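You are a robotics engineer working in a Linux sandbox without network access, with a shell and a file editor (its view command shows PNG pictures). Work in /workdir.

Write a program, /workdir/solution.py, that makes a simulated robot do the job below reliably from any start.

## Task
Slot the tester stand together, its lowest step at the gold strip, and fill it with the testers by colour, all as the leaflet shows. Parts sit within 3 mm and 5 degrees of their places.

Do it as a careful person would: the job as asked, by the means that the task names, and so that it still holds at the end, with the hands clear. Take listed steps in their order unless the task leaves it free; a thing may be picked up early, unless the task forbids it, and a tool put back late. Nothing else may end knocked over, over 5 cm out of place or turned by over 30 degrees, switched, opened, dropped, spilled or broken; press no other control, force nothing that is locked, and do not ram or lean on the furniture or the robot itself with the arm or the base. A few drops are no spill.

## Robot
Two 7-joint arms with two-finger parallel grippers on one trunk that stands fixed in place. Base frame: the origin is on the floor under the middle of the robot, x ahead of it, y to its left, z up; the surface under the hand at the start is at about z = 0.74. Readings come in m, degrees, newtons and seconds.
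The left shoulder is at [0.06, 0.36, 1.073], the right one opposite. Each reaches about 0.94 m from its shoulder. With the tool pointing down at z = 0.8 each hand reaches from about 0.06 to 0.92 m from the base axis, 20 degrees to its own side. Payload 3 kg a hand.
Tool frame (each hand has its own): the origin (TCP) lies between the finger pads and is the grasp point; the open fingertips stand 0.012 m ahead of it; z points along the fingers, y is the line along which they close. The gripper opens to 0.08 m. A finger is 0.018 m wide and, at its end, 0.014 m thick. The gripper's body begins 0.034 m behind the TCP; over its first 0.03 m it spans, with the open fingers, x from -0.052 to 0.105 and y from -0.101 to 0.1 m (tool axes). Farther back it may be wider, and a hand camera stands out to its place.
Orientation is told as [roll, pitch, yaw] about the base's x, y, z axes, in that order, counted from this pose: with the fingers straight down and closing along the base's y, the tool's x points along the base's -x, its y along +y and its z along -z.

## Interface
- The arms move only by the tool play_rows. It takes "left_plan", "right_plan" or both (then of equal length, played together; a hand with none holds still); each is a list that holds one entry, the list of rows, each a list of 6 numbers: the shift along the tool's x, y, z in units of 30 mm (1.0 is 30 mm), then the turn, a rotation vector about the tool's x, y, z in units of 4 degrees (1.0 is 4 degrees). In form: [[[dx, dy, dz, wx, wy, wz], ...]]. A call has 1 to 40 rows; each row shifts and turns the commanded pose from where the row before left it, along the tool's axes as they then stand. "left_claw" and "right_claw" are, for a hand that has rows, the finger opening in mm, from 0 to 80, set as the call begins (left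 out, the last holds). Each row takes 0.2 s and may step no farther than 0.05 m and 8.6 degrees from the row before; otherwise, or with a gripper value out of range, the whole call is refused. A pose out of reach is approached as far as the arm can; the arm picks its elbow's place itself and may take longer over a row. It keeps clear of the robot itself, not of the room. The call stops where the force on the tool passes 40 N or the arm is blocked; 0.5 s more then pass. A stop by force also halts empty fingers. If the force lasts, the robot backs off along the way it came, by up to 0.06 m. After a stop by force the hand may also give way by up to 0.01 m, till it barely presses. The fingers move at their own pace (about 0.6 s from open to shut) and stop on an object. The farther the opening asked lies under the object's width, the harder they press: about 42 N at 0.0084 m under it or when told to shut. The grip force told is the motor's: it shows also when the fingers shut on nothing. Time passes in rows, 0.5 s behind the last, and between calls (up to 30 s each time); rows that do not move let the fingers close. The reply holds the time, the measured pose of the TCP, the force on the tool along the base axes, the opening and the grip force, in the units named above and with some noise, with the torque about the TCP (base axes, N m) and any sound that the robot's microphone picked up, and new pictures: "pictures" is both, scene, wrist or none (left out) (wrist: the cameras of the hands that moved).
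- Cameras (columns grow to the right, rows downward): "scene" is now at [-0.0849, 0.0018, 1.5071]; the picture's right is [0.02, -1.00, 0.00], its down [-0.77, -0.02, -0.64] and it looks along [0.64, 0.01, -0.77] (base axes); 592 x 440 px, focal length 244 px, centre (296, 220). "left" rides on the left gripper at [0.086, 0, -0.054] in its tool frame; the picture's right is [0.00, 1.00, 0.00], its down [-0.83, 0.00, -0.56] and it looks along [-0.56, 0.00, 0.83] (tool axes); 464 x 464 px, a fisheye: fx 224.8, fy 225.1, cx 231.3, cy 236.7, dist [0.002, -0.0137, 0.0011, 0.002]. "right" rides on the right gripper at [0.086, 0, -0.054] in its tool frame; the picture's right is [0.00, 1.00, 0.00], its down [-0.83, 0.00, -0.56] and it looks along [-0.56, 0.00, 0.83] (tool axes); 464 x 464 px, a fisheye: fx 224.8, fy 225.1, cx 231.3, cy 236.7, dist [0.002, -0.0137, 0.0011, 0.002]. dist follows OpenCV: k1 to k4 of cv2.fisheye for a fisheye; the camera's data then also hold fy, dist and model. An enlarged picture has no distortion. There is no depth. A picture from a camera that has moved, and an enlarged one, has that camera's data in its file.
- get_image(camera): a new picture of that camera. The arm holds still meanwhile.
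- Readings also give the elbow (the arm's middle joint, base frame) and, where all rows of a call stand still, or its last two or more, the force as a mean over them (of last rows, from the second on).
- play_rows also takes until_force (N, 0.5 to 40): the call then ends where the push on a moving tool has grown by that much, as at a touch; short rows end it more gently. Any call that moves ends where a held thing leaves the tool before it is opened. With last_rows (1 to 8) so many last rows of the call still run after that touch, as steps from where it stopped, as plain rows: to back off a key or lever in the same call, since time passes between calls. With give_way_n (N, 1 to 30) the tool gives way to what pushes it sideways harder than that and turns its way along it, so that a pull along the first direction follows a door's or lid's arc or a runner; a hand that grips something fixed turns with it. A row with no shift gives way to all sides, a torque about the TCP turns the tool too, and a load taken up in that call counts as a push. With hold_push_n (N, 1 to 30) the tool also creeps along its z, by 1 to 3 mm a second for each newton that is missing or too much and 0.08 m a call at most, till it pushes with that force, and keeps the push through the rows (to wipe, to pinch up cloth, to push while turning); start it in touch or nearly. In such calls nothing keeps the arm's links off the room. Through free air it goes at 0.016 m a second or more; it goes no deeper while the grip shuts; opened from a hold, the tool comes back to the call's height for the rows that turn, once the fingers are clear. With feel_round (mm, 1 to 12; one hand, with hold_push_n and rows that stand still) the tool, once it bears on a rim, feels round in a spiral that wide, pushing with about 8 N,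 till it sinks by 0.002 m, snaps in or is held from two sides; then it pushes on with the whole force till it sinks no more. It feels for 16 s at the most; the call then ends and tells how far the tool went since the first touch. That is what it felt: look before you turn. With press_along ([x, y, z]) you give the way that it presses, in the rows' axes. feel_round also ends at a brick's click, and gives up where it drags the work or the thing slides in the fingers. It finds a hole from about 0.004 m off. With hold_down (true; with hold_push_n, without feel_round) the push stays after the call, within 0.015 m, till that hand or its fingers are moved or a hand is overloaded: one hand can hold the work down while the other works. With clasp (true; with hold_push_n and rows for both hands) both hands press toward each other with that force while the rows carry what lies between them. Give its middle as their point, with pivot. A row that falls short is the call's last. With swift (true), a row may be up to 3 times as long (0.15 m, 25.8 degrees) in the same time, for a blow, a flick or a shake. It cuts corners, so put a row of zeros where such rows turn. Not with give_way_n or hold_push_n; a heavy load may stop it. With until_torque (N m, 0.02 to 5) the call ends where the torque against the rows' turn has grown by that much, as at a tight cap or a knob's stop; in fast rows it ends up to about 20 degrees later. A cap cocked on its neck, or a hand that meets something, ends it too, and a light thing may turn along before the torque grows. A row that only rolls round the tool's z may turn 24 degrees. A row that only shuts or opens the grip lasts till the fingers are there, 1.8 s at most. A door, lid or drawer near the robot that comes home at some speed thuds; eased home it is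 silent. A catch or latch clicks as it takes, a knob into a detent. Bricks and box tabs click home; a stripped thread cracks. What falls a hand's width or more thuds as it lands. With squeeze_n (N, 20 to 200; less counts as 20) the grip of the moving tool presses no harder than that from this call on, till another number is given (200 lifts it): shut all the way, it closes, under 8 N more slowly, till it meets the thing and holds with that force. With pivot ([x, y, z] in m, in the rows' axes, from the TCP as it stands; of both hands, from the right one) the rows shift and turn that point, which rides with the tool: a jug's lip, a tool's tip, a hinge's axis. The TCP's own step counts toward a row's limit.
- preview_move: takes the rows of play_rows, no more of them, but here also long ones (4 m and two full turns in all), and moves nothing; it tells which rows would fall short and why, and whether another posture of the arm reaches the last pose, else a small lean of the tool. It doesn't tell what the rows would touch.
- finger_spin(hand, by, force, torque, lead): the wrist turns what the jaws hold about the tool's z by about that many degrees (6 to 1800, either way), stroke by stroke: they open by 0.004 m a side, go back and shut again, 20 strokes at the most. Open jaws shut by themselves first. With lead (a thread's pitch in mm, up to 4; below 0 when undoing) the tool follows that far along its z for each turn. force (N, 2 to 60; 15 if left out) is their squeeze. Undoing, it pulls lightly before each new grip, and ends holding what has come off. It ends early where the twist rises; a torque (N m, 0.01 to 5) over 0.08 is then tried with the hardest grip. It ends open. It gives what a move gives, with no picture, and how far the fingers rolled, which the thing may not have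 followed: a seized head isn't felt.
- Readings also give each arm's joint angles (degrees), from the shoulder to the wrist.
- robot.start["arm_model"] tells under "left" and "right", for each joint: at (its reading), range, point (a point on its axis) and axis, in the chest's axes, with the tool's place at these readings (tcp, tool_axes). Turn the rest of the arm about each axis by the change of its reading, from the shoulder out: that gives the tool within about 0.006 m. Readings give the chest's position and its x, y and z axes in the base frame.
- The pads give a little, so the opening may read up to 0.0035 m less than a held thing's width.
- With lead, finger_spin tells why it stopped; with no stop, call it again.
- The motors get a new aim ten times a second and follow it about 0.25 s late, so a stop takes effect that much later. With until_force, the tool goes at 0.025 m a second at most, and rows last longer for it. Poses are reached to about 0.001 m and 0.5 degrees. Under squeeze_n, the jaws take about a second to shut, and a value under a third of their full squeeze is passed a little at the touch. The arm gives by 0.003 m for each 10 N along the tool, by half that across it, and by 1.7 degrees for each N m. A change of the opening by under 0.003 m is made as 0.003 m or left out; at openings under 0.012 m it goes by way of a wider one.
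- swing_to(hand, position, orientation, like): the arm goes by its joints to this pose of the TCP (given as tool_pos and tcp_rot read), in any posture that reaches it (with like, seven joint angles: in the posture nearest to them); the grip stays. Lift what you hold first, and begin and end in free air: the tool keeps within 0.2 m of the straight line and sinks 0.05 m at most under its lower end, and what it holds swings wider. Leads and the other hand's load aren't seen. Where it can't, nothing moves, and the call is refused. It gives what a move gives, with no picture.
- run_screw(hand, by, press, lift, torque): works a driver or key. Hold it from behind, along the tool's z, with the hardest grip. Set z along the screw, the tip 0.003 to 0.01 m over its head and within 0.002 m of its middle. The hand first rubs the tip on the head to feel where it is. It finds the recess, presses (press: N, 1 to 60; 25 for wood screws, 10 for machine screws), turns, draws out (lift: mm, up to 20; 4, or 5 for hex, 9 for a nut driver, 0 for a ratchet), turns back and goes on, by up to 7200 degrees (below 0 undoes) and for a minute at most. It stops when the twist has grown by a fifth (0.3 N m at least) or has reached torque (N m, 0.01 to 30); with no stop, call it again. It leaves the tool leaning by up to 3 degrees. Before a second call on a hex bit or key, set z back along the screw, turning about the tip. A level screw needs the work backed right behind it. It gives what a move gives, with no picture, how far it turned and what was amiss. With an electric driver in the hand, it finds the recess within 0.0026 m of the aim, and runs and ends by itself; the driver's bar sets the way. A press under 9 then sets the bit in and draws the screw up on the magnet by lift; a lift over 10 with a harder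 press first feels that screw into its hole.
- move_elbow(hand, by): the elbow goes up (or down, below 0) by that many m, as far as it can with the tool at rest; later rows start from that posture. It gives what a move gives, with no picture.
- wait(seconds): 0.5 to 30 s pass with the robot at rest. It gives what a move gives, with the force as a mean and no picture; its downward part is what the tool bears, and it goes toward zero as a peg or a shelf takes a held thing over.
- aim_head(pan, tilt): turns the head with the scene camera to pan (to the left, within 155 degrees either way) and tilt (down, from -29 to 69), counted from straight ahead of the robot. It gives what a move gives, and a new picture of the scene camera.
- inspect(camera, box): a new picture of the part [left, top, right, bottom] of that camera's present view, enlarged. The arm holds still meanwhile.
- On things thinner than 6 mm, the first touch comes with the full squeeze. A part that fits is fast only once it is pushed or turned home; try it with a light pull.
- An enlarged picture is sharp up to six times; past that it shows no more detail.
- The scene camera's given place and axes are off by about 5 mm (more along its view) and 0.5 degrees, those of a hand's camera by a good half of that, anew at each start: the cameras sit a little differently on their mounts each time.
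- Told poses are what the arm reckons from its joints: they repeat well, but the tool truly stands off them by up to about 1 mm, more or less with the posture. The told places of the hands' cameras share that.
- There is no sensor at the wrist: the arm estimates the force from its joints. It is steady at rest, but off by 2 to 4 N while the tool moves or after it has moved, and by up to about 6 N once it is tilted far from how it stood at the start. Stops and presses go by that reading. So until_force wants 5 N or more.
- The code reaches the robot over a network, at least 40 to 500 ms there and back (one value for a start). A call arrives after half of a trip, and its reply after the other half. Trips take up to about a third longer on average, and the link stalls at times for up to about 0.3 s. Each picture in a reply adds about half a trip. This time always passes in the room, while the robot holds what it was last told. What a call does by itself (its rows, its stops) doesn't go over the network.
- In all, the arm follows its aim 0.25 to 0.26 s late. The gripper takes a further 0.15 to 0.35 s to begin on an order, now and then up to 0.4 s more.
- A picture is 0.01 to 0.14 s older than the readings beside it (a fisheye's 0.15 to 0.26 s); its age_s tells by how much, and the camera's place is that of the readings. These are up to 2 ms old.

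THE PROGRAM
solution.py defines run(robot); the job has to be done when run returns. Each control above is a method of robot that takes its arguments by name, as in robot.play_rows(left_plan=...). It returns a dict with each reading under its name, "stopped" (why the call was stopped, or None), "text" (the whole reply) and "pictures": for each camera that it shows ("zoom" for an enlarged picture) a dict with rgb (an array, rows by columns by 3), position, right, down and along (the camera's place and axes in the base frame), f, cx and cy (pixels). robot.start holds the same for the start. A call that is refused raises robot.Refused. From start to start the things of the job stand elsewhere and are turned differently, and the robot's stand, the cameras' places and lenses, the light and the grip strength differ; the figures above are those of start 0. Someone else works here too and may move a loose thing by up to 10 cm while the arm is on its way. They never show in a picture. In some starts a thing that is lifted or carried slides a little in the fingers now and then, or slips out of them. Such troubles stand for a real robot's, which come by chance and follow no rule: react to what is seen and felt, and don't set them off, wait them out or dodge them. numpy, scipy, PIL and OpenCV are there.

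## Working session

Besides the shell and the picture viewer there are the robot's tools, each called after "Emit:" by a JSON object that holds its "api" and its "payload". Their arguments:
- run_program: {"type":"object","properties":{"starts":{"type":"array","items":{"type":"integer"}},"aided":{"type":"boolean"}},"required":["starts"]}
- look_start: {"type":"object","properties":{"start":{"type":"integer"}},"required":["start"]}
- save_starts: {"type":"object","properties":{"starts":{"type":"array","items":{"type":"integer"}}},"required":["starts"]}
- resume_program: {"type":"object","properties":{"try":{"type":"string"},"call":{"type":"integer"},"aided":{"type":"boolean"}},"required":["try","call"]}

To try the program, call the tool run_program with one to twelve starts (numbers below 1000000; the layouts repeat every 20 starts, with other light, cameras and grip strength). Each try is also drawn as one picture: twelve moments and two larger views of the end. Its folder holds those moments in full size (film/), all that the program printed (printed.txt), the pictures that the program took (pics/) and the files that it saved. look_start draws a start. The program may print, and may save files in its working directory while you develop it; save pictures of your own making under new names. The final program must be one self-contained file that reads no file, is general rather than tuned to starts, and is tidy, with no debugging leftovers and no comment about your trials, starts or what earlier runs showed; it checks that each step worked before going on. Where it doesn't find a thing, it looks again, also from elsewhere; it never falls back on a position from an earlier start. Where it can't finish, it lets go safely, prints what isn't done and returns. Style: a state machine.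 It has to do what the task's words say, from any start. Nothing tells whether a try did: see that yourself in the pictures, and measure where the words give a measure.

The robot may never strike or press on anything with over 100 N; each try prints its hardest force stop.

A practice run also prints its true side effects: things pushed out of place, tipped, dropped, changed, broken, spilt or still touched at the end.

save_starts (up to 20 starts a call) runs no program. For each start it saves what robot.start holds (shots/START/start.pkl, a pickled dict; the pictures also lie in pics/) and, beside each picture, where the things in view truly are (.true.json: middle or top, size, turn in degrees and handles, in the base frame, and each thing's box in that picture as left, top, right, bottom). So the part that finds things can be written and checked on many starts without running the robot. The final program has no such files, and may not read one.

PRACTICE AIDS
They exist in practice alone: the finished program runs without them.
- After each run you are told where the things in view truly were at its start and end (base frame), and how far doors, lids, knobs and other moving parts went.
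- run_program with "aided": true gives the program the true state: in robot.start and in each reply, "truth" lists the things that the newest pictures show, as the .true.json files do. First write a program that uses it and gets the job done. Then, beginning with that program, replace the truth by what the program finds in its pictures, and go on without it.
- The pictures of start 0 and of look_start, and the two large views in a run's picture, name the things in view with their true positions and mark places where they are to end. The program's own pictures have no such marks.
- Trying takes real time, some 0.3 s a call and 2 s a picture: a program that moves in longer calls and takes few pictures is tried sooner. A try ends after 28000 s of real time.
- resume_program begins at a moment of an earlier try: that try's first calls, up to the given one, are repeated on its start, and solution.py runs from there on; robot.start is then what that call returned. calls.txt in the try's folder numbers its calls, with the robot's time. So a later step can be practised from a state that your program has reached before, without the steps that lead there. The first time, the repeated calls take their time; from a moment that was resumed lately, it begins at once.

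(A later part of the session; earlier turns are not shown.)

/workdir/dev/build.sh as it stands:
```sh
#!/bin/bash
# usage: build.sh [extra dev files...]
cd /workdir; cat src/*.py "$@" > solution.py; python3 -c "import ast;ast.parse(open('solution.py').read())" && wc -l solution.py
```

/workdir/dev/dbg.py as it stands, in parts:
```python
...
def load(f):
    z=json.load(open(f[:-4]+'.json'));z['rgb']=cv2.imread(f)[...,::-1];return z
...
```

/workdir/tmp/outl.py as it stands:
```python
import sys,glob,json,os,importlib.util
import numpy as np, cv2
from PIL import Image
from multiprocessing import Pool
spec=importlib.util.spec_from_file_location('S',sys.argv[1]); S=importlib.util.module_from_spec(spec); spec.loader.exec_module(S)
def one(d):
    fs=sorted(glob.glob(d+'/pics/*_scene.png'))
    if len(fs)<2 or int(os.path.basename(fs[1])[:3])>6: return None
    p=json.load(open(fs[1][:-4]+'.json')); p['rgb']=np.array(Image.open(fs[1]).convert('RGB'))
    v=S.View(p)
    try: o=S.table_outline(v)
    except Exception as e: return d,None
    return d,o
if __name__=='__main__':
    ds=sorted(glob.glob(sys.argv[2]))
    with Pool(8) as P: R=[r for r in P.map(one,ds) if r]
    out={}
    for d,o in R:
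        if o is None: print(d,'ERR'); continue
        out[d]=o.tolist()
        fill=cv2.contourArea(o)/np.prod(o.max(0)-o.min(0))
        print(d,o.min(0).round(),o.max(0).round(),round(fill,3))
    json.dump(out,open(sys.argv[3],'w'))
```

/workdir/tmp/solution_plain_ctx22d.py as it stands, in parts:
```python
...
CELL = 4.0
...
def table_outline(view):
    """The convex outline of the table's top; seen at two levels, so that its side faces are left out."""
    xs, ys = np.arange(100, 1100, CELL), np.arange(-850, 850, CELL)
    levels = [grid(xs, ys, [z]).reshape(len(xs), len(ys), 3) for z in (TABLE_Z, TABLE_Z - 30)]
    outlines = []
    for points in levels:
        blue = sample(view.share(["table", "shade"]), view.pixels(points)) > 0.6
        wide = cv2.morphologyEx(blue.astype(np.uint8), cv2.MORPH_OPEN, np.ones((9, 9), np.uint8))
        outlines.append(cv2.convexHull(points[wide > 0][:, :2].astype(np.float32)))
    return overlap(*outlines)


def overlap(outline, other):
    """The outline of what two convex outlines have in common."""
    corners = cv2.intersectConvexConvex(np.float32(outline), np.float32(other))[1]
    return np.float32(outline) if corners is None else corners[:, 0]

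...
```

```bash
cd /workdir && diff -rq src tmp/src_ctx22d; python3 - <<'E'
import glob
old_a='''        outlines.append(cv2.convexHull(points[wide > 0][:, :2].astype(np.float32)))
    return overlap(*outlines)
'''
new_a='''        outlines.append(cv2.convexHull(points[largest_group(wide, 120)][:, :2].astype(np.float32)))
    return overlap(*outlines)


def largest_group(cells, gap):
    """The largest group of marked cells in a map, where patches up to gap apart count as one group."""
    across = 2 * round(gap / CELL / 2) + 1
    groups = cv2.connectedComponents(cv2.dilate(cells, np.ones((across, across), np.uint8)))[1] * cells
    return groups == 1 + np.bincount(groups.ravel())[1:].argmax()
'''
n=0
for f in glob.glob('src/*.py'):
    s=open(f).read()
    if old_a in s:
        open(f,'w').write(s.replace(old_a,new_a)); n+=1
print(n)
E
bash dev/build.sh && diff tmp/solution_plain_ctx22d.py solution.py; grep -n "^CELL" solution.py
OMP_NUM_THREADS=1 python3 tmp/outl.py tmp/solution_plain_ctx22d.py 'runs/0[678]*_*' tmp/o_old.json > tmp/o_old.txt
OMP_NUM_THREADS=1 python3 tmp/outl.py solution.py 'runs/0[678]*_*' tmp/o_new.json > tmp/o_new.txt
wc -l tmp/o_new.txt; diff tmp/o_old.txt tmp/o_new.txt; grep -c ERR tmp/o_new.txt; awk '{print $NF}' tmp/o_new.txt | sort -n | head -3
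ls runs | grep -E "start5[01][0-9]$"; cp solution.py tmp/solution_plain_ctx23.py; md5sum solution.py
```

```text
1
2412 solution.py
816c816
<         outlines.append(cv2.convexHull(points[wide > 0][:, :2].astype(np.float32)))
---
>         outlines.append(cv2.convexHull(points[largest_group(wide, 120)][:, :2].astype(np.float32)))
817a818,824
> 
> 
> def largest_group(cells, gap):
>     """The largest group of marked cells in a map, where patches up to gap apart count as one group."""
>     across = 2 * round(gap / CELL / 2) + 1
>     groups = cv2.connectedComponents(cv2.dilate(cells, np.ones((across, across), np.uint8)))[1] * cells
>     return groups == 1 + np.bincount(groups.ravel())[1:].argmax()
614:CELL = 4.0
130 tmp/o_new.txt
50c50
< runs/068_start441 [ 100. -850.] [1096.  818.] 0.816
---
> runs/068_start441 [ 404. -850.] [1096.  818.] 0.93
126c126
< runs/088_start467 [ 100. -654.] [1096.  770.] 0.84
---
> runs/088_start467 [ 448. -654.] [1096.  770.] 0.991
0
0.93
0.933
0.933
89c86d5f265c6017d2a6edac131c880b  solution.py
```

```bash
cd /workdir && sed -i 's/largest_group(wide, 120)/largest_group(wide, 80)/' src/*.py && bash dev/build.sh
OMP_NUM_THREADS=1 python3 tmp/outl.py solution.py 'runs/0[678]*_*' tmp/o_new.json > tmp/o_new.txt
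diff tmp/o_old.txt tmp/o_new.txt; grep -c ERR tmp/o_new.txt; python3 - <<'E'
import json,numpy as np
o=json.load(open('tmp/o_new.json'))
w=np.array([np.ptp(np.array(v),axis=0) for v in o.values()]); print(w.min(0),w.max(0))
E
cp solution.py tmp/solution_plain_ctx23.py; md5sum solution.py
```

```text
2412 solution.py
50c50
< runs/068_start441 [ 100. -850.] [1096.  818.] 0.816
---
> runs/068_start441 [ 404. -578.] [1096.  818.] 0.998
126c126
< runs/088_start467 [ 100. -654.] [1096.  770.] 0.84
---
> runs/088_start467 [ 448. -654.] [1096.  770.] 0.991
0
[ 644. 1376.] [ 724. 1436.]
3b74678b436c597d3744634fb25a0217  solution.py
```

Emit:
{"api": "run_program", "payload": {"starts": [467,500,501,502,505,507,508,509,510,512,513,516]}}

```text
start 467: the program ran to its end; ended at 962 s after 461 calls; force stops 0; side effects: none; picture: runs/089_start467/film.png
truly, at the start (base frame, m): stand plinth middle [0.738, 0.064, 0.753], turned -105.0 degrees; stepped cheek middle [0.807, -0.163, 0.82], turned -4.0 degrees; stepped cheek middle [0.803, -0.213, 0.82], turned -4.0 degrees; cross brace middle [0.8, -0.262, 0.766], turned -4.0 degrees; header sign middle [0.796, -0.312, 0.801], turned -4.0 degrees; tester pot middle [0.512, -0.166, 0.76], turned -174.0 degrees; tester pot middle [0.62, 0.466, 0.76], turned 97.0 degrees; tester pot middle [0.597, -0.199, 0.76], turned 18.0 degrees; pot shelf middle [0.695, 0.359, 0.746], turned 3.0 degrees; tester dropper middle [0.515, 0.023, 0.784], turned 33.0 degrees; tester dropper middle [0.479, -0.316, 0.784], turned -100.0 degrees; tester dropper middle [0.5, 0.399, 0.784], turned -58.0 degrees; tester dropper middle [0.499, -0.058, 0.784], turned 74.0 degrees; bottle shelf middle [0.719, 0.279, 0.746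], turned -2.0 degrees; tester spray middle [0.481, 0.275, 0.784], turned 23.0 degrees; tester spray middle [0.496, 0.189, 0.784], turned 140.0 degrees
truly, at the end (base frame, m): stand plinth middle [0.68, 0.045, 0.753], turned -104.0 degrees; stepped cheek middle [0.712, 0.148, 0.826], turned -14.0 degrees; stepped cheek middle [0.659, -0.061, 0.826], turned -14.0 degrees; cross brace middle [0.691, 0.042, 0.797], turned 76.0 degrees; header sign middle [0.77, 0.022, 0.92], turned 76.0 degrees; tester pot middle [0.631, 0.123, 0.81], turned 97.0 degrees; tester pot middle [0.615, 0.061, 0.81], turned 170.0 degrees; tester pot middle [0.6, -0.001, 0.81], turned -71.0 degrees; pot shelf middle [0.615, 0.061, 0.792], turned 76.0 degrees; tester dropper middle [0.689, 0.119, 0.866], turned 94.0 degrees; tester dropper middle [0.677, 0.07, 0.866], turned 139.0 degrees; tester dropper middle [0.665, 0.022, 0.866], turned 45.0 degrees; tester dropper middle [0.653, -0.027, 0.866], turned 73.0 degrees; bottle shelf middle [0.671, 0.047, 0.824], turned 76.0 degrees; tester spray middle [0.746, 0.105, 0.898], turned 129.0 degrees; tester spray middle [0.734, 0.056, 0.898], turned -129.0 degrees
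The stand is built and filled.

start 500: the program ran to its end; ended at 782 s after 417 calls; force stops 0; side effects: none; picture: runs/089_start500/film.png
truly, at the start (base frame, m): stand plinth middle [0.588, -0.025, 0.753], turned -7.0 degrees; stepped cheek middle [0.635, -0.192, 0.82], turned 0.0 degrees; stepped cheek middle [0.635, -0.242, 0.82], turned 0.0 degrees; cross brace middle [0.634, -0.292, 0.766], turned 0.0 degrees; header sign middle [0.634, -0.342, 0.801], turned 0.0 degrees; tester pot middle [0.379, -0.222, 0.76], turned 20.0 degrees; tester pot middle [0.343, 0.102, 0.76], turned 78.0 degrees; tester pot middle [0.343, -0.374, 0.76], turned -153.0 degrees; pot shelf middle [0.561, 0.3, 0.746], turned 3.0 degrees; tester dropper middle [0.481, 0.5, 0.784], turned 134.0 degrees; tester dropper middle [0.405, -0.32, 0.784], turned -160.0 degrees; tester dropper middle [0.408, 0.093, 0.784], turned 99.0 degrees; tester dropper middle [0.409, -0.04, 0.784], turned -175.0 degrees; bottle shelf middle [0.566, 0.216, 0.746], turned 0.0 degrees; tester spray middle [0.394, 0.018, 0.784], turned -60.0 degrees; tester spray middle [0.588, -0.447, 0.784], turned 37.0 degrees
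truly, at the end (base frame, m): stand plinth middle [0.588, -0.025, 0.753], turned -7.0 degrees; stepped cheek middle [0.482, -0.006, 0.826], turned 83.0 degrees; stepped cheek middle [0.696, -0.034, 0.826], turned 83.0 degrees; cross brace middle [0.59, -0.015, 0.797], turned -7.0 degrees; header sign middle [0.6, 0.066, 0.92], turned 173.0 degrees; tester pot middle [0.516, -0.084, 0.81], turned -28.0 degrees; tester pot middle [0.58, -0.092, 0.81], turned 82.0 degrees; tester pot middle [0.643, -0.1, 0.81], turned 137.0 degrees; pot shelf middle [0.58, -0.092, 0.792], turned -7.0 degrees; tester dropper middle [0.512, -0.026, 0.866], turned -93.0 degrees; tester dropper middle [0.562, -0.033, 0.866], turned 117.0 degrees; tester dropper middle [0.612, -0.039, 0.866], turned 179.0 degrees; tester dropper middle [0.661, -0.045, 0.866], turned -144.0 degrees; bottle shelf middle [0.594, 0.023, 0.856], turned -7.0 degrees; tester spray middle [0.519, 0.033, 0.898], turned 7.0 degrees; tester spray middle [0.57, 0.026, 0.898], turned 29.0 degrees
The stand is built and filled.

start 501: the program ran to its end; ended at 885 s after 457 calls; force stops 0; side effects: none; picture: runs/089_start501/film.png
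truly, at the start (base frame, m): stand plinth middle [0.722, 0.112, 0.753], turned -92.0 degrees; stepped cheek middle [0.706, -0.13, 0.82], turned 16.0 degrees; stepped cheek middle [0.719, -0.178, 0.82], turned 16.0 degrees; cross brace middle [0.733, -0.226, 0.766], turned 16.0 degrees; header sign middle [0.747, -0.274, 0.801], turned 16.0 degrees; tester pot middle [0.528, 0.037, 0.76], turned -57.0 degrees; tester pot middle [0.433, 0.261, 0.76], turned 125.0 degrees; tester pot middle [0.461, -0.334, 0.76], turned -69.0 degrees; pot shelf middle [0.695, 0.416, 0.746], turned 1.0 degrees; tester dropper middle [0.779, 0.581, 0.784], turned -26.0 degrees; tester dropper middle [0.5, -0.138, 0.784], turned -74.0 degrees; tester dropper middle [0.473, -0.027, 0.784], turned -34.0 degrees; tester dropper middle [0.423, 0.359, 0.784], turned 79.0 degrees; bottle shelf middle [0.691, 0.312, 0.746], turned 2.0 degrees; tester spray middle [0.614, 0.581, 0.784], turned 174.0 degrees; tester spray middle [0.441, -0.208, 0.784], turned -9.0 degrees
truly, at the end (base frame, m): stand plinth middle [0.663, 0.114, 0.753], turned -91.0 degrees; stepped cheek middle [0.67, 0.222, 0.826], turned -1.0 degrees; stepped cheek middle [0.666, 0.006, 0.826], turned -1.0 degrees; cross brace middle [0.673, 0.114, 0.797], turned 89.0 degrees; header sign middle [0.755, 0.112, 0.92], turned 89.0 degrees; tester pot middle [0.598, 0.18, 0.81], turned -73.0 degrees; tester pot middle [0.596, 0.116, 0.81], turned -57.0 degrees; tester pot middle [0.595, 0.051, 0.81], turned 152.0 degrees; pot shelf middle [0.596, 0.115, 0.792], turned 89.0 degrees; tester dropper middle [0.654, 0.19, 0.866], turned -27.0 degrees; tester dropper middle [0.654, 0.14, 0.866], turned -50.0 degrees; tester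 dropper middle [0.653, 0.089, 0.866], turned -23.0 degrees; tester dropper middle [0.652, 0.039, 0.866], turned -91.0 degrees; bottle shelf middle [0.711, 0.113, 0.856], turned 89.0 degrees; tester spray middle [0.713, 0.188, 0.898], turned -112.0 degrees; tester spray middle [0.713, 0.138, 0.898], turned -134.0 degrees
The stand is built and filled.

start 502: the program ran to its end; ended at 701 s after 386 calls; force stops 0; side effects: none; picture: runs/089_start502/film.png
truly, at the start (base frame, m): stand plinth middle [0.591, 0.016, 0.753], turned -101.0 degrees; stepped cheek middle [0.59, -0.181, 0.82], turned 2.0 degrees; stepped cheek middle [0.592, -0.231, 0.82], turned 2.0 degrees; cross brace middle [0.594, -0.281, 0.766], turned 2.0 degrees; header sign middle [0.596, -0.331, 0.801], turned 2.0 degrees; tester pot middle [0.433, -0.407, 0.76], turned -12.0 degrees; tester pot middle [0.34, 0.242, 0.76], turned -74.0 degrees; tester pot middle [0.373, -0.21, 0.76], turned 105.0 degrees; pot shelf middle [0.589, 0.322, 0.746], turned -1.0 degrees; tester dropper middle [0.413, 0.209, 0.784], turned -92.0 degrees; tester dropper middle [0.642, -0.395, 0.784], turned -61.0 degrees; tester dropper middle [0.346, -0.117, 0.784], turned 28.0 degrees; tester dropper middle [0.413, -0.121, 0.784], turned 5.0 degrees; bottle shelf middle [0.589, 0.222, 0.746], turned 2.0 degrees; tester spray middle [0.41, -0.046, 0.784], turned -177.0 degrees; tester spray middle [0.513, -0.436, 0.784], turned -116.0 degrees
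truly, at the end (base frame, m): stand plinth middle [0.591, 0.016, 0.753], turned -101.0 degrees; stepped cheek middle [0.618, 0.121, 0.826], turned -11.0 degrees; stepped cheek middle [0.575, -0.091, 0.826], turned -11.0 degrees; cross brace middle [0.601, 0.014, 0.797], turned -101.0 degrees; header sign middle [0.682, -0.002, 0.92], turned 79.0 degrees; tester pot middle [0.538, 0.091, 0.81], turned -173.0 degrees; tester pot middle [0.525, 0.029, 0.81], turned -89.0 degrees; tester pot middle [0.513, -0.034, 0.81], turned -104.0 degrees; pot shelf middle [0.525, 0.029, 0.792], turned 79.0 degrees; tester dropper middle [0.596, 0.09, 0.866], turned 88.0 degrees; tester dropper middle [0.586, 0.042, 0.866], turned -136.0 degrees; tester dropper middle [0.576, -0.007, 0.866], turned 104.0 degrees; tester dropper middle [0.566, -0.057, 0.866], turned 5.0 degrees; bottle shelf middle [0.639, 0.006, 0.856], turned 79.0 degrees; tester spray middle [0.653, 0.079, 0.898], turned -113.0 degrees; tester spray middle [0.644, 0.031, 0.898], turned 157.0 degrees
The stand is built and filled.

start 505: the program ran to its end; ended at 811 s after 438 calls; force stops 0; side effects: none; picture: runs/089_start505/film.png
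truly, at the start (base frame, m): stand plinth middle [0.597, 0.009, 0.753], turned -97.0 degrees; stepped cheek middle [0.617, -0.207, 0.82], turned 3.0 degrees; stepped cheek middle [0.619, -0.257, 0.82], turned 3.0 degrees; cross brace middle [0.621, -0.307, 0.766], turned 3.0 degrees; header sign middle [0.624, -0.357, 0.801], turned 3.0 degrees; tester pot middle [0.418, -0.168, 0.76], turned 30.0 degrees; tester pot middle [0.471, 0.387, 0.76], turned -69.0 degrees; tester pot middle [0.43, -0.333, 0.76], turned 40.0 degrees; pot shelf middle [0.58, 0.307, 0.746], turned -1.0 degrees; tester dropper middle [0.375, 0.309, 0.784], turned 77.0 degrees; tester dropper middle [0.374, -0.233, 0.784], turned 12.0 degrees; tester dropper middle [0.379, 0.141, 0.784], turned 161.0 degrees; tester dropper middle [0.405, -0.053, 0.784], turned -148.0 degrees; bottle shelf middle [0.586, 0.216, 0.746], turned -6.0 degrees; tester spray middle [0.329, 0.001, 0.784], turned -26.0 degrees; tester spray middle [0.328, -0.108, 0.784], turned 114.0 degrees
truly, at the end (base frame, m): stand plinth middle [0.597, 0.009, 0.753], turned -97.0 degrees; stepped cheek middle [0.615, 0.116, 0.826], turned -7.0 degrees; stepped cheek middle [0.59, -0.099, 0.826], turned -7.0 degrees; cross brace middle [0.607, 0.008, 0.797], turned 83.0 degrees; header sign middle [0.689, -0.001, 0.92], turned 84.0 degrees; tester pot middle [0.537, 0.08, 0.81], turned -141.0 degrees; tester pot middle [0.529, 0.016, 0.81], turned 101.0 degrees; tester pot middle [0.523, -0.048, 0.81], turned -119.0 degrees; pot shelf middle [0.529, 0.016, 0.792], turned 84.0 degrees; tester dropper middle [0.595, 0.085, 0.866], turned -80.0 degrees; tester dropper middle [0.589, 0.034, 0.866], turned -176.0 degrees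; tester dropper middle [0.584, -0.016, 0.866], turned 156.0 degrees; tester dropper middle [0.578, -0.065, 0.866], turned -71.0 degrees; bottle shelf middle [0.645, 0.003, 0.856], turned 84.0 degrees; tester spray middle [0.654, 0.077, 0.898], turned 147.0 degrees; tester spray middle [0.648, 0.028, 0.898], turned -162.0 degrees
The stand is built and filled.

start 507: the program ran to its end; ended at 1197 s after 545 calls; force stops 0; side effects: none; picture: runs/089_start507/film.png
truly, at the start (base frame, m): stand plinth middle [0.738, 0.065, 0.753], turned -105.0 degrees; stepped cheek middle [0.807, -0.163, 0.82], turned -4.0 degrees; stepped cheek middle [0.803, -0.212, 0.82], turned -4.0 degrees; cross brace middle [0.8, -0.262, 0.766], turned -4.0 degrees; header sign middle [0.796, -0.312, 0.801], turned -4.0 degrees; tester pot middle [0.512, -0.166, 0.76], turned -174.0 degrees; tester pot middle [0.62, 0.466, 0.76], turned 97.0 degrees; tester pot middle [0.597, -0.199, 0.76], turned 18.0 degrees; pot shelf middle [0.695, 0.359, 0.746], turned 3.0 degrees; tester dropper middle [0.515, 0.023, 0.784], turned 33.0 degrees; tester dropper middle [0.479, -0.316, 0.784], turned -100.0 degrees; tester dropper middle [0.5, 0.399, 0.784], turned -58.0 degrees; tester dropper middle [0.499, -0.058, 0.784], turned 74.0 degrees; bottle shelf middle [0.719, 0.279, 0.746], turned -2.0 degrees; tester spray middle [0.481, 0.275, 0.784], turned 23.0 degrees; tester spray middle [0.496, 0.189, 0.784], turned 140.0 degrees
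truly, at the end (base frame, m): stand plinth middle [0.684, 0.045, 0.753], turned -104.0 degrees; stepped cheek middle [0.716, 0.148, 0.826], turned -14.0 degrees; stepped cheek middle [0.662, -0.061, 0.826], turned -14.0 degrees; cross brace middle [0.694, 0.043, 0.797], turned 76.0 degrees; header sign middle [0.773, 0.022, 0.92], turned 76.0 degrees; tester pot middle [0.635, 0.124, 0.81], turned 96.0 degrees; tester pot middle [0.618, 0.062, 0.81], turned 169.0 degrees; tester pot middle [0.602, -0.003, 0.814], turned -16.0 degrees; pot shelf middle [0.618, 0.062, 0.792], turned 75.0 degrees; tester dropper middle [0.692, 0.12, 0.866], turned 93.0 degrees; tester dropper middle [0.679, 0.071, 0.866], turned 138.0 degrees; tester dropper middle [0.667, 0.023, 0.866], turned 30.0 degrees; tester dropper middle [0.655, -0.026, 0.866], turned 72.0 degrees; bottle shelf middle [0.731, 0.033, 0.856], turned 76.0 degrees; tester spray middle [0.75, 0.106, 0.898], turned 128.0 degrees; tester spray middle [0.737, 0.058, 0.898], turned -133.0 degrees
Not done: green pot

start 508: the program ran to its end; ended at 717 s after 427 calls; force stops 0; side effects: none; picture: runs/089_start508/film.png
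truly, at the start (base frame, m): stand plinth middle [0.613, -0.032, 0.753], turned -84.0 degrees; stepped cheek middle [0.596, -0.229, 0.82], turned -1.0 degrees; stepped cheek middle [0.595, -0.279, 0.82], turned -1.0 degrees; cross brace middle [0.594, -0.329, 0.766], turned -1.0 degrees; header sign middle [0.593, -0.379, 0.801], turned -1.0 degrees; tester pot middle [0.419, -0.149, 0.76], turned 37.0 degrees; tester pot middle [0.405, 0.095, 0.76], turned -83.0 degrees; tester pot middle [0.348, -0.245, 0.76], turned 59.0 degrees; pot shelf middle [0.551, 0.276, 0.746], turned 0.0 degrees; tester dropper middle [0.401, 0.212, 0.784], turned 150.0 degrees; tester dropper middle [0.765, -0.443, 0.784], turned 167.0 degrees; tester dropper middle [0.367, 0.348, 0.784], turned 18.0 degrees; tester dropper middle [0.36, -0.02, 0.784], turned 141.0 degrees; bottle shelf middle [0.586, 0.175, 0.746], turned -3.0 degrees; tester spray middle [0.333, 0.112, 0.784], turned -16.0 degrees; tester spray middle [0.464, -0.501, 0.784], turned -48.0 degrees
truly, at the end (base frame, m): stand plinth middle [0.613, -0.032, 0.753], turned -84.0 degrees; stepped cheek middle [0.608, 0.076, 0.826], turned 6.0 degrees; stepped cheek middle [0.629, -0.139, 0.826], turned 6.0 degrees; cross brace middle [0.624, -0.031, 0.797], turned 96.0 degrees; header sign middle [0.705, -0.023, 0.92], turned 96.0 degrees; tester pot middle [0.54, 0.025, 0.81], turned -107.0 degrees; tester pot middle [0.546, -0.038, 0.81], turned -81.0 degrees; tester pot middle [0.553, -0.102, 0.81], turned -149.0 degrees; pot shelf middle [0.546, -0.039, 0.792], turned -84.0 degrees; tester dropper middle [0.595, 0.042, 0.866], turned -24.0 degrees; tester dropper middle [0.601, -0.009, 0.866], turned 109.0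 degrees; tester dropper middle [0.605, -0.058, 0.866], turned -169.0 degrees; tester dropper middle [0.611, -0.107, 0.866], turned 23.0 degrees; bottle shelf middle [0.661, -0.028, 0.856], turned 96.0 degrees; tester spray middle [0.654, 0.047, 0.898], turned -85.0 degrees; tester spray middle [0.659, -0.003, 0.898], turned -133.0 degrees
The stand is built and filled.

start 509: the program ran to its end; ended at 834 s after 468 calls; force stops 0; side effects: none; picture: runs/089_start509/film.png
truly, at the start (base frame, m): stand plinth middle [0.808, 0.091, 0.753], turned -180.0 degrees; stepped cheek middle [0.716, -0.075, 0.82], turned 4.0 degrees; stepped cheek middle [0.72, -0.125, 0.82], turned 4.0 degrees; cross brace middle [0.724, -0.175, 0.766], turned 4.0 degrees; header sign middle [0.727, -0.225, 0.801], turned 4.0 degrees; tester pot middle [0.516, 0.09, 0.76], turned -132.0 degrees; tester pot middle [0.487, 0.006, 0.76], turned 178.0 degrees; tester pot middle [0.443, -0.285, 0.76], turned -24.0 degrees; pot shelf middle [0.695, 0.413, 0.746], turned -179.0 degrees; tester dropper middle [0.483, 0.214, 0.784], turned -97.0 degrees; tester dropper middle [0.499, -0.166, 0.784], turned -85.0 degrees; tester dropper middle [0.603, 0.026, 0.784], turned 42.0 degrees; tester dropper middle [0.429, -0.185, 0.784], turned -3.0 degrees; bottle shelf middle [0.697, 0.323, 0.746], turned 2.0 degrees; tester spray middle [0.425, 0.384, 0.784], turned -59.0 degrees; tester spray middle [0.438, -0.101, 0.784], turned 62.0 degrees
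truly, at the end (base frame, m): stand plinth middle [0.732, 0.124, 0.753], turned 179.0 degrees; stepped cheek middle [0.84, 0.118, 0.826], turned -91.0 degrees; stepped cheek middle [0.624, 0.12, 0.826], turned -91.0 degrees; cross brace middle [0.732, 0.114, 0.797], turned -1.0 degrees; header sign middle [0.731, 0.032, 0.92], turned 0.0 degrees; tester pot middle [0.796, 0.19, 0.81], turned -172.0 degrees; tester pot middle [0.732, 0.191, 0.81], turned 97.0 degrees; tester pot middle [0.668, 0.191, 0.81], turned -29.0 degrees; pot shelf middle [0.732, 0.191, 0.792], turned 179.0 degrees; tester dropper middle [0.807, 0.134, 0.866], turned 8.0 degrees; tester dropper middle [0.756, 0.135, 0.866], turned -74.0 degrees; tester dropper middle [0.707, 0.135, 0.866], turned -36.0 degrees; tester dropper middle [0.657, 0.135, 0.866], turned -6.0 degrees; bottle shelf middle [0.731, 0.076, 0.856], turned 0.0 degrees; tester spray middle [0.806, 0.076, 0.898], turned -17.0 degrees; tester spray middle [0.757, 0.076, 0.898], turned 46.0 degrees
The stand is built and filled.

start 510: the program ran to its end; ended at 864 s after 430 calls; force stops 0; side effects: none; picture: runs/089_start510/film.png
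truly, at the start (base frame, m): stand plinth middle [0.689, -0.013, 0.753], turned 91.0 degrees; stepped cheek middle [0.58, -0.213, 0.82], turned 12.0 degrees; stepped cheek middle [0.59, -0.262, 0.82], turned 12.0 degrees; cross brace middle [0.6, -0.311, 0.766], turned 12.0 degrees; header sign middle [0.61, -0.36, 0.801], turned 12.0 degrees; tester pot middle [0.444, 0.029, 0.76], turned -44.0 degrees; tester pot middle [0.327, 0.27, 0.76], turned 157.0 degrees; tester pot middle [0.371, -0.28, 0.76], turned 45.0 degrees; pot shelf middle [0.574, 0.282, 0.746], turned -3.0 degrees; tester dropper middle [0.374, 0.118, 0.784], turned -102.0 degrees; tester dropper middle [0.401, -0.143, 0.784], turned -132.0 degrees; tester dropper middle [0.412, 0.317, 0.784], turned 114.0 degrees; tester dropper middle [0.375, 0.025, 0.784], turned -34.0 degrees; bottle shelf middle [0.568, 0.186, 0.746], turned -7.0 degrees; tester spray middle [0.419, 0.408, 0.784], turned -136.0 degrees; tester spray middle [0.329, -0.039, 0.784], turned -11.0 degrees
truly, at the end (base frame, m): stand plinth middle [0.612, -0.013, 0.753], turned 92.0 degrees; stepped cheek middle [0.611, -0.121, 0.826], turned -178.0 degrees; stepped cheek middle [0.604, 0.095, 0.826], turned -178.0 degrees; cross brace middle [0.603, -0.013, 0.797], turned 92.0 degrees; header sign middle [0.521, -0.016, 0.92], turned -88.0 degrees; tester pot middle [0.682, -0.075, 0.81], turned 123.0 degrees; tester pot middle [0.68, -0.011, 0.81], turned 171.0 degrees; tester pot middle [0.678, 0.052, 0.81], turned 44.0 degrees; pot shelf middle [0.68, -0.011, 0.792], turned -88.0 degrees; tester dropper middle [0.625, -0.087, 0.866], turned 21.0 degrees; tester dropper middle [0.623, -0.039, 0.866], turned 121.0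 degrees; tester dropper middle [0.622, 0.011, 0.866], turned 115.0 degrees; tester dropper middle [0.621, 0.063, 0.866], turned -65.0 degrees; bottle shelf middle [0.565, -0.015, 0.856], turned -88.0 degrees; tester spray middle [0.567, -0.09, 0.898], turned -164.0 degrees; tester spray middle [0.566, -0.04, 0.898], turned -25.0 degrees
The stand is built and filled.

start 512: the program ran to its end; ended at 727 s after 404 calls; force stops 0; side effects: none; picture: runs/089_start512/film.png
truly, at the start (base frame, m): stand plinth middle [0.711, -0.055, 0.753], turned -94.0 degrees; stepped cheek middle [0.73, -0.243, 0.82], turned -2.0 degrees; stepped cheek middle [0.728, -0.293, 0.82], turned -2.0 degrees; cross brace middle [0.726, -0.343, 0.766], turned -2.0 degrees; header sign middle [0.724, -0.393, 0.801], turned -2.0 degrees; tester pot middle [0.524, -0.293, 0.76], turned 112.0 degrees; tester pot middle [0.514, 0.035, 0.76], turned 54.0 degrees; tester pot middle [0.684, -0.507, 0.76], turned -111.0 degrees; pot shelf middle [0.685, 0.255, 0.746], turned 0.0 degrees; tester dropper middle [0.5, 0.396, 0.784], turned -51.0 degrees; tester dropper middle [0.437, -0.289, 0.784], turned 110.0 degrees; tester dropper middle [0.463, 0.254, 0.784], turned -34.0 degrees; tester dropper middle [0.514, -0.08, 0.784], turned 135.0 degrees; bottle shelf middle [0.642, 0.162, 0.746], turned -10.0 degrees; tester spray middle [0.469, 0.142, 0.784], turned 156.0 degrees; tester spray middle [0.433, -0.36, 0.784], turned 166.0 degrees
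truly, at the end (base frame, m): stand plinth middle [0.711, -0.055, 0.753], turned -94.0 degrees; stepped cheek middle [0.723, 0.053, 0.826], turned -4.0 degrees; stepped cheek middle [0.71, -0.163, 0.826], turned -4.0 degrees; cross brace middle [0.722, -0.055, 0.797], turned 87.0 degrees; header sign middle [0.804, -0.061, 0.92], turned 87.0 degrees; tester pot middle [0.649, 0.014, 0.81], turned 18.0 degrees; tester pot middle [0.645, -0.051, 0.81], turned 62.0 degrees; tester pot middle [0.641, -0.114, 0.81], turned -117.0 degrees; pot shelf middle [0.644, -0.051, 0.792], turned 87.0 degrees; tester dropper middle [0.705, 0.02, 0.866], turned 36.0 degrees; tester dropper middle [0.703, -0.029, 0.866], turned -47.0 degrees; tester dropper middle [0.699, -0.08, 0.866], turned 110.0 degrees; tester dropper middle [0.696, -0.129, 0.866], turned 69.0 degrees; bottle shelf middle [0.76, -0.057, 0.856], turned 87.0 degrees; tester spray middle [0.764, 0.017, 0.898], turned -87.0 degrees; tester spray middle [0.762, -0.033, 0.898], turned -3.0 degrees
The stand is built and filled.

start 513: the program ran to its end; ended at 776 s after 422 calls; force stops 0; side effects: none; picture: runs/089_start513/film.png
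truly, at the start (base frame, m): stand plinth middle [0.71, -0.075, 0.753], turned -81.0 degrees; stepped cheek middle [0.722, -0.32, 0.82], turned -6.0 degrees; stepped cheek middle [0.717, -0.37, 0.82], turned -6.0 degrees; cross brace middle [0.711, -0.419, 0.766], turned -6.0 degrees; header sign middle [0.706, -0.469, 0.801], turned -6.0 degrees; tester pot middle [0.512, -0.014, 0.76], turned 21.0 degrees; tester pot middle [0.497, 0.091, 0.76], turned 13.0 degrees; tester pot middle [0.5, -0.361, 0.76], turned 24.0 degrees; pot shelf middle [0.663, 0.244, 0.746], turned 15.0 degrees; tester dropper middle [0.505, 0.246, 0.784], turned -178.0 degrees; tester dropper middle [0.5, -0.433, 0.784], turned -113.0 degrees; tester dropper middle [0.493, 0.176, 0.784], turned 131.0 degrees; tester dropper middle [0.441, 0.119, 0.784], turned -85.0 degrees; bottle shelf middle [0.691, 0.127, 0.746], turned -3.0 degrees; tester spray middle [0.462, -0.263, 0.784], turned 93.0 degrees; tester spray middle [0.478, -0.142, 0.784], turned 78.0 degrees
truly, at the end (base frame, m): stand plinth middle [0.695, -0.074, 0.753], turned -81.0 degrees; stepped cheek middle [0.683, 0.033, 0.826], turned 9.0 degrees; stepped cheek middle [0.717, -0.18, 0.826], turned 9.0 degrees; cross brace middle [0.705, -0.073, 0.797], turned 99.0 degrees; header sign middle [0.786, -0.06, 0.92], turned 99.0 degrees; tester pot middle [0.619, -0.022, 0.81], turned 15.0 degrees; tester pot middle [0.628, -0.085, 0.81], turned 19.0 degrees; tester pot middle [0.638, -0.149, 0.81], turned -60.0 degrees; pot shelf middle [0.628, -0.085, 0.792], turned 99.0 degrees; tester dropper middle [0.673, -0.002, 0.866], turned -64.0 degrees; tester dropper middle [0.681, -0.052, 0.866], turned 178.0 degrees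; tester dropper middle [0.689, -0.101, 0.866], turned -103.0 degrees; tester dropper middle [0.696, -0.151, 0.866], turned -139.0 degrees; bottle shelf middle [0.685, -0.076, 0.824], turned 99.0 degrees; tester spray middle [0.732, 0.007, 0.898], turned -34.0 degrees; tester spray middle [0.739, -0.042, 0.898], turned -18.0 degrees
The stand is built and filled.

start 516: the program ran to its end; ended at 964 s after 527 calls; force stops 1, the hardest at 40 N; side effects: none; picture: runs/089_start516/film.png
truly, at the start (base frame, m): stand plinth middle [0.768, 0.037, 0.753], turned -180.0 degrees; stepped cheek middle [0.704, -0.121, 0.82], turned -2.0 degrees; stepped cheek middle [0.702, -0.171, 0.82], turned -2.0 degrees; cross brace middle [0.701, -0.22, 0.766], turned -2.0 degrees; header sign middle [0.699, -0.27, 0.801], turned -2.0 degrees; tester pot middle [0.556, -0.395, 0.76], turned 82.0 degrees; tester pot middle [0.468, 0.466, 0.76], turned 118.0 degrees; tester pot middle [0.484, -0.215, 0.76], turned -113.0 degrees; pot shelf middle [0.619, 0.316, 0.746], turned 4.0 degrees; tester dropper middle [0.459, 0.318, 0.784], turned 90.0 degrees; tester dropper middle [0.754, -0.406, 0.784], turned 74.0 degrees; tester dropper middle [0.524, -0.011, 0.784], turned -178.0 degrees; tester dropper middle [0.464, -0.329, 0.784], turned -68.0 degrees; bottle shelf middle [0.658, 0.207, 0.746], turned 6.0 degrees; tester spray middle [0.578, 0.064, 0.784], turned -34.0 degrees; tester spray middle [0.579, -0.045, 0.784], turned 157.0 degrees
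truly, at the end (base frame, m): stand plinth middle [0.698, 0.04, 0.753], turned 179.0 degrees; stepped cheek middle [0.806, 0.033, 0.826], turned -91.0 degrees; stepped cheek middle [0.59, 0.036, 0.826], turned -91.0 degrees; cross brace middle [0.698, 0.029, 0.797], turned -1.0 degrees; header sign middle [0.697, -0.053, 0.92], turned -1.0 degrees; tester pot middle [0.764, 0.105, 0.81], turned -64.0 degrees; tester pot middle [0.7, 0.107, 0.81], turned 144.0 degrees; tester pot middle [0.636, 0.108, 0.81], turned -117.0 degrees; pot shelf middle [0.7, 0.107, 0.792], turned -1.0 degrees; tester dropper middle [0.773, 0.049, 0.866], turned 149.0 degrees; tester dropper middle [0.724, 0.05, 0.866], turned -68.0 degrees; tester dropper middle [0.674, 0.05, 0.866], turned -92.0 degrees; tester dropper middle [0.624, 0.052, 0.866], turned -72.0 degrees; bottle shelf middle [0.699, 0.05, 0.824], turned -1.0 degrees; tester spray middle [0.773, -0.01, 0.898], turned -80.0 degrees; tester spray middle [0.723, -0.01, 0.898], turned -162.0 degrees
The stand is built and filled.
```

```bash
cd /workdir && md5sum solution.py runs/089_start516/solution.py && for d in runs/089_*; do echo $d waits $(grep -c wait $d/calls.txt) $(grep wait $d/calls.txt | awk '{print $1}' | tr '\n' ' '); done; python3 - <<'E'
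import glob,os
from PIL import Image, ImageDraw
ds=sorted(glob.glob('runs/089_*'))
W,H=440,340
im=Image.new('RGB',(W*4,H*3))
for i,d in enumerate(ds):
    f=sorted(glob.glob(d+'/pics/*_zoom.png'))[-1]
    a=Image.open(f).convert('RGB'); a.thumbnail((W,H))
    ImageDraw.Draw(a).text((2,2),d[-3:],fill=(255,0,0))
    im.paste(a,((i%4)*W,(i//4)*H))
im.save('tmp/ends089.png')
fs=sorted(glob.glob('runs/089_start507/pics/*.png'))[-30:]
W=330
im=Image.new('RGB',(W*6,W*5))
for i,f in enumerate(fs):
    a=Image.open(f).convert('RGB'); a.thumbnail((W,W))
    ImageDraw.Draw(a).text((2,2),os.path.basename(f),fill=(255,0,0))
    im.paste(a,((i%6)*W,(i//6)*W))
im.save('tmp/late507.png')
E
```

```text
3b74678b436c597d3744634fb25a0217  solution.py
3b74678b436c597d3744634fb25a0217  runs/089_start516/solution.py
runs/089_start467 waits 0
runs/089_start500 waits 1 352
runs/089_start501 waits 1 211
runs/089_start502 waits 0
runs/089_start505 waits 1 159
runs/089_start507 waits 1 429
runs/089_start508 waits 0
runs/089_start509 waits 1 391
runs/089_start510 waits 0
runs/089_start512 waits 0
runs/089_start513 waits 0
runs/089_start516 waits 3 93 177 446
```

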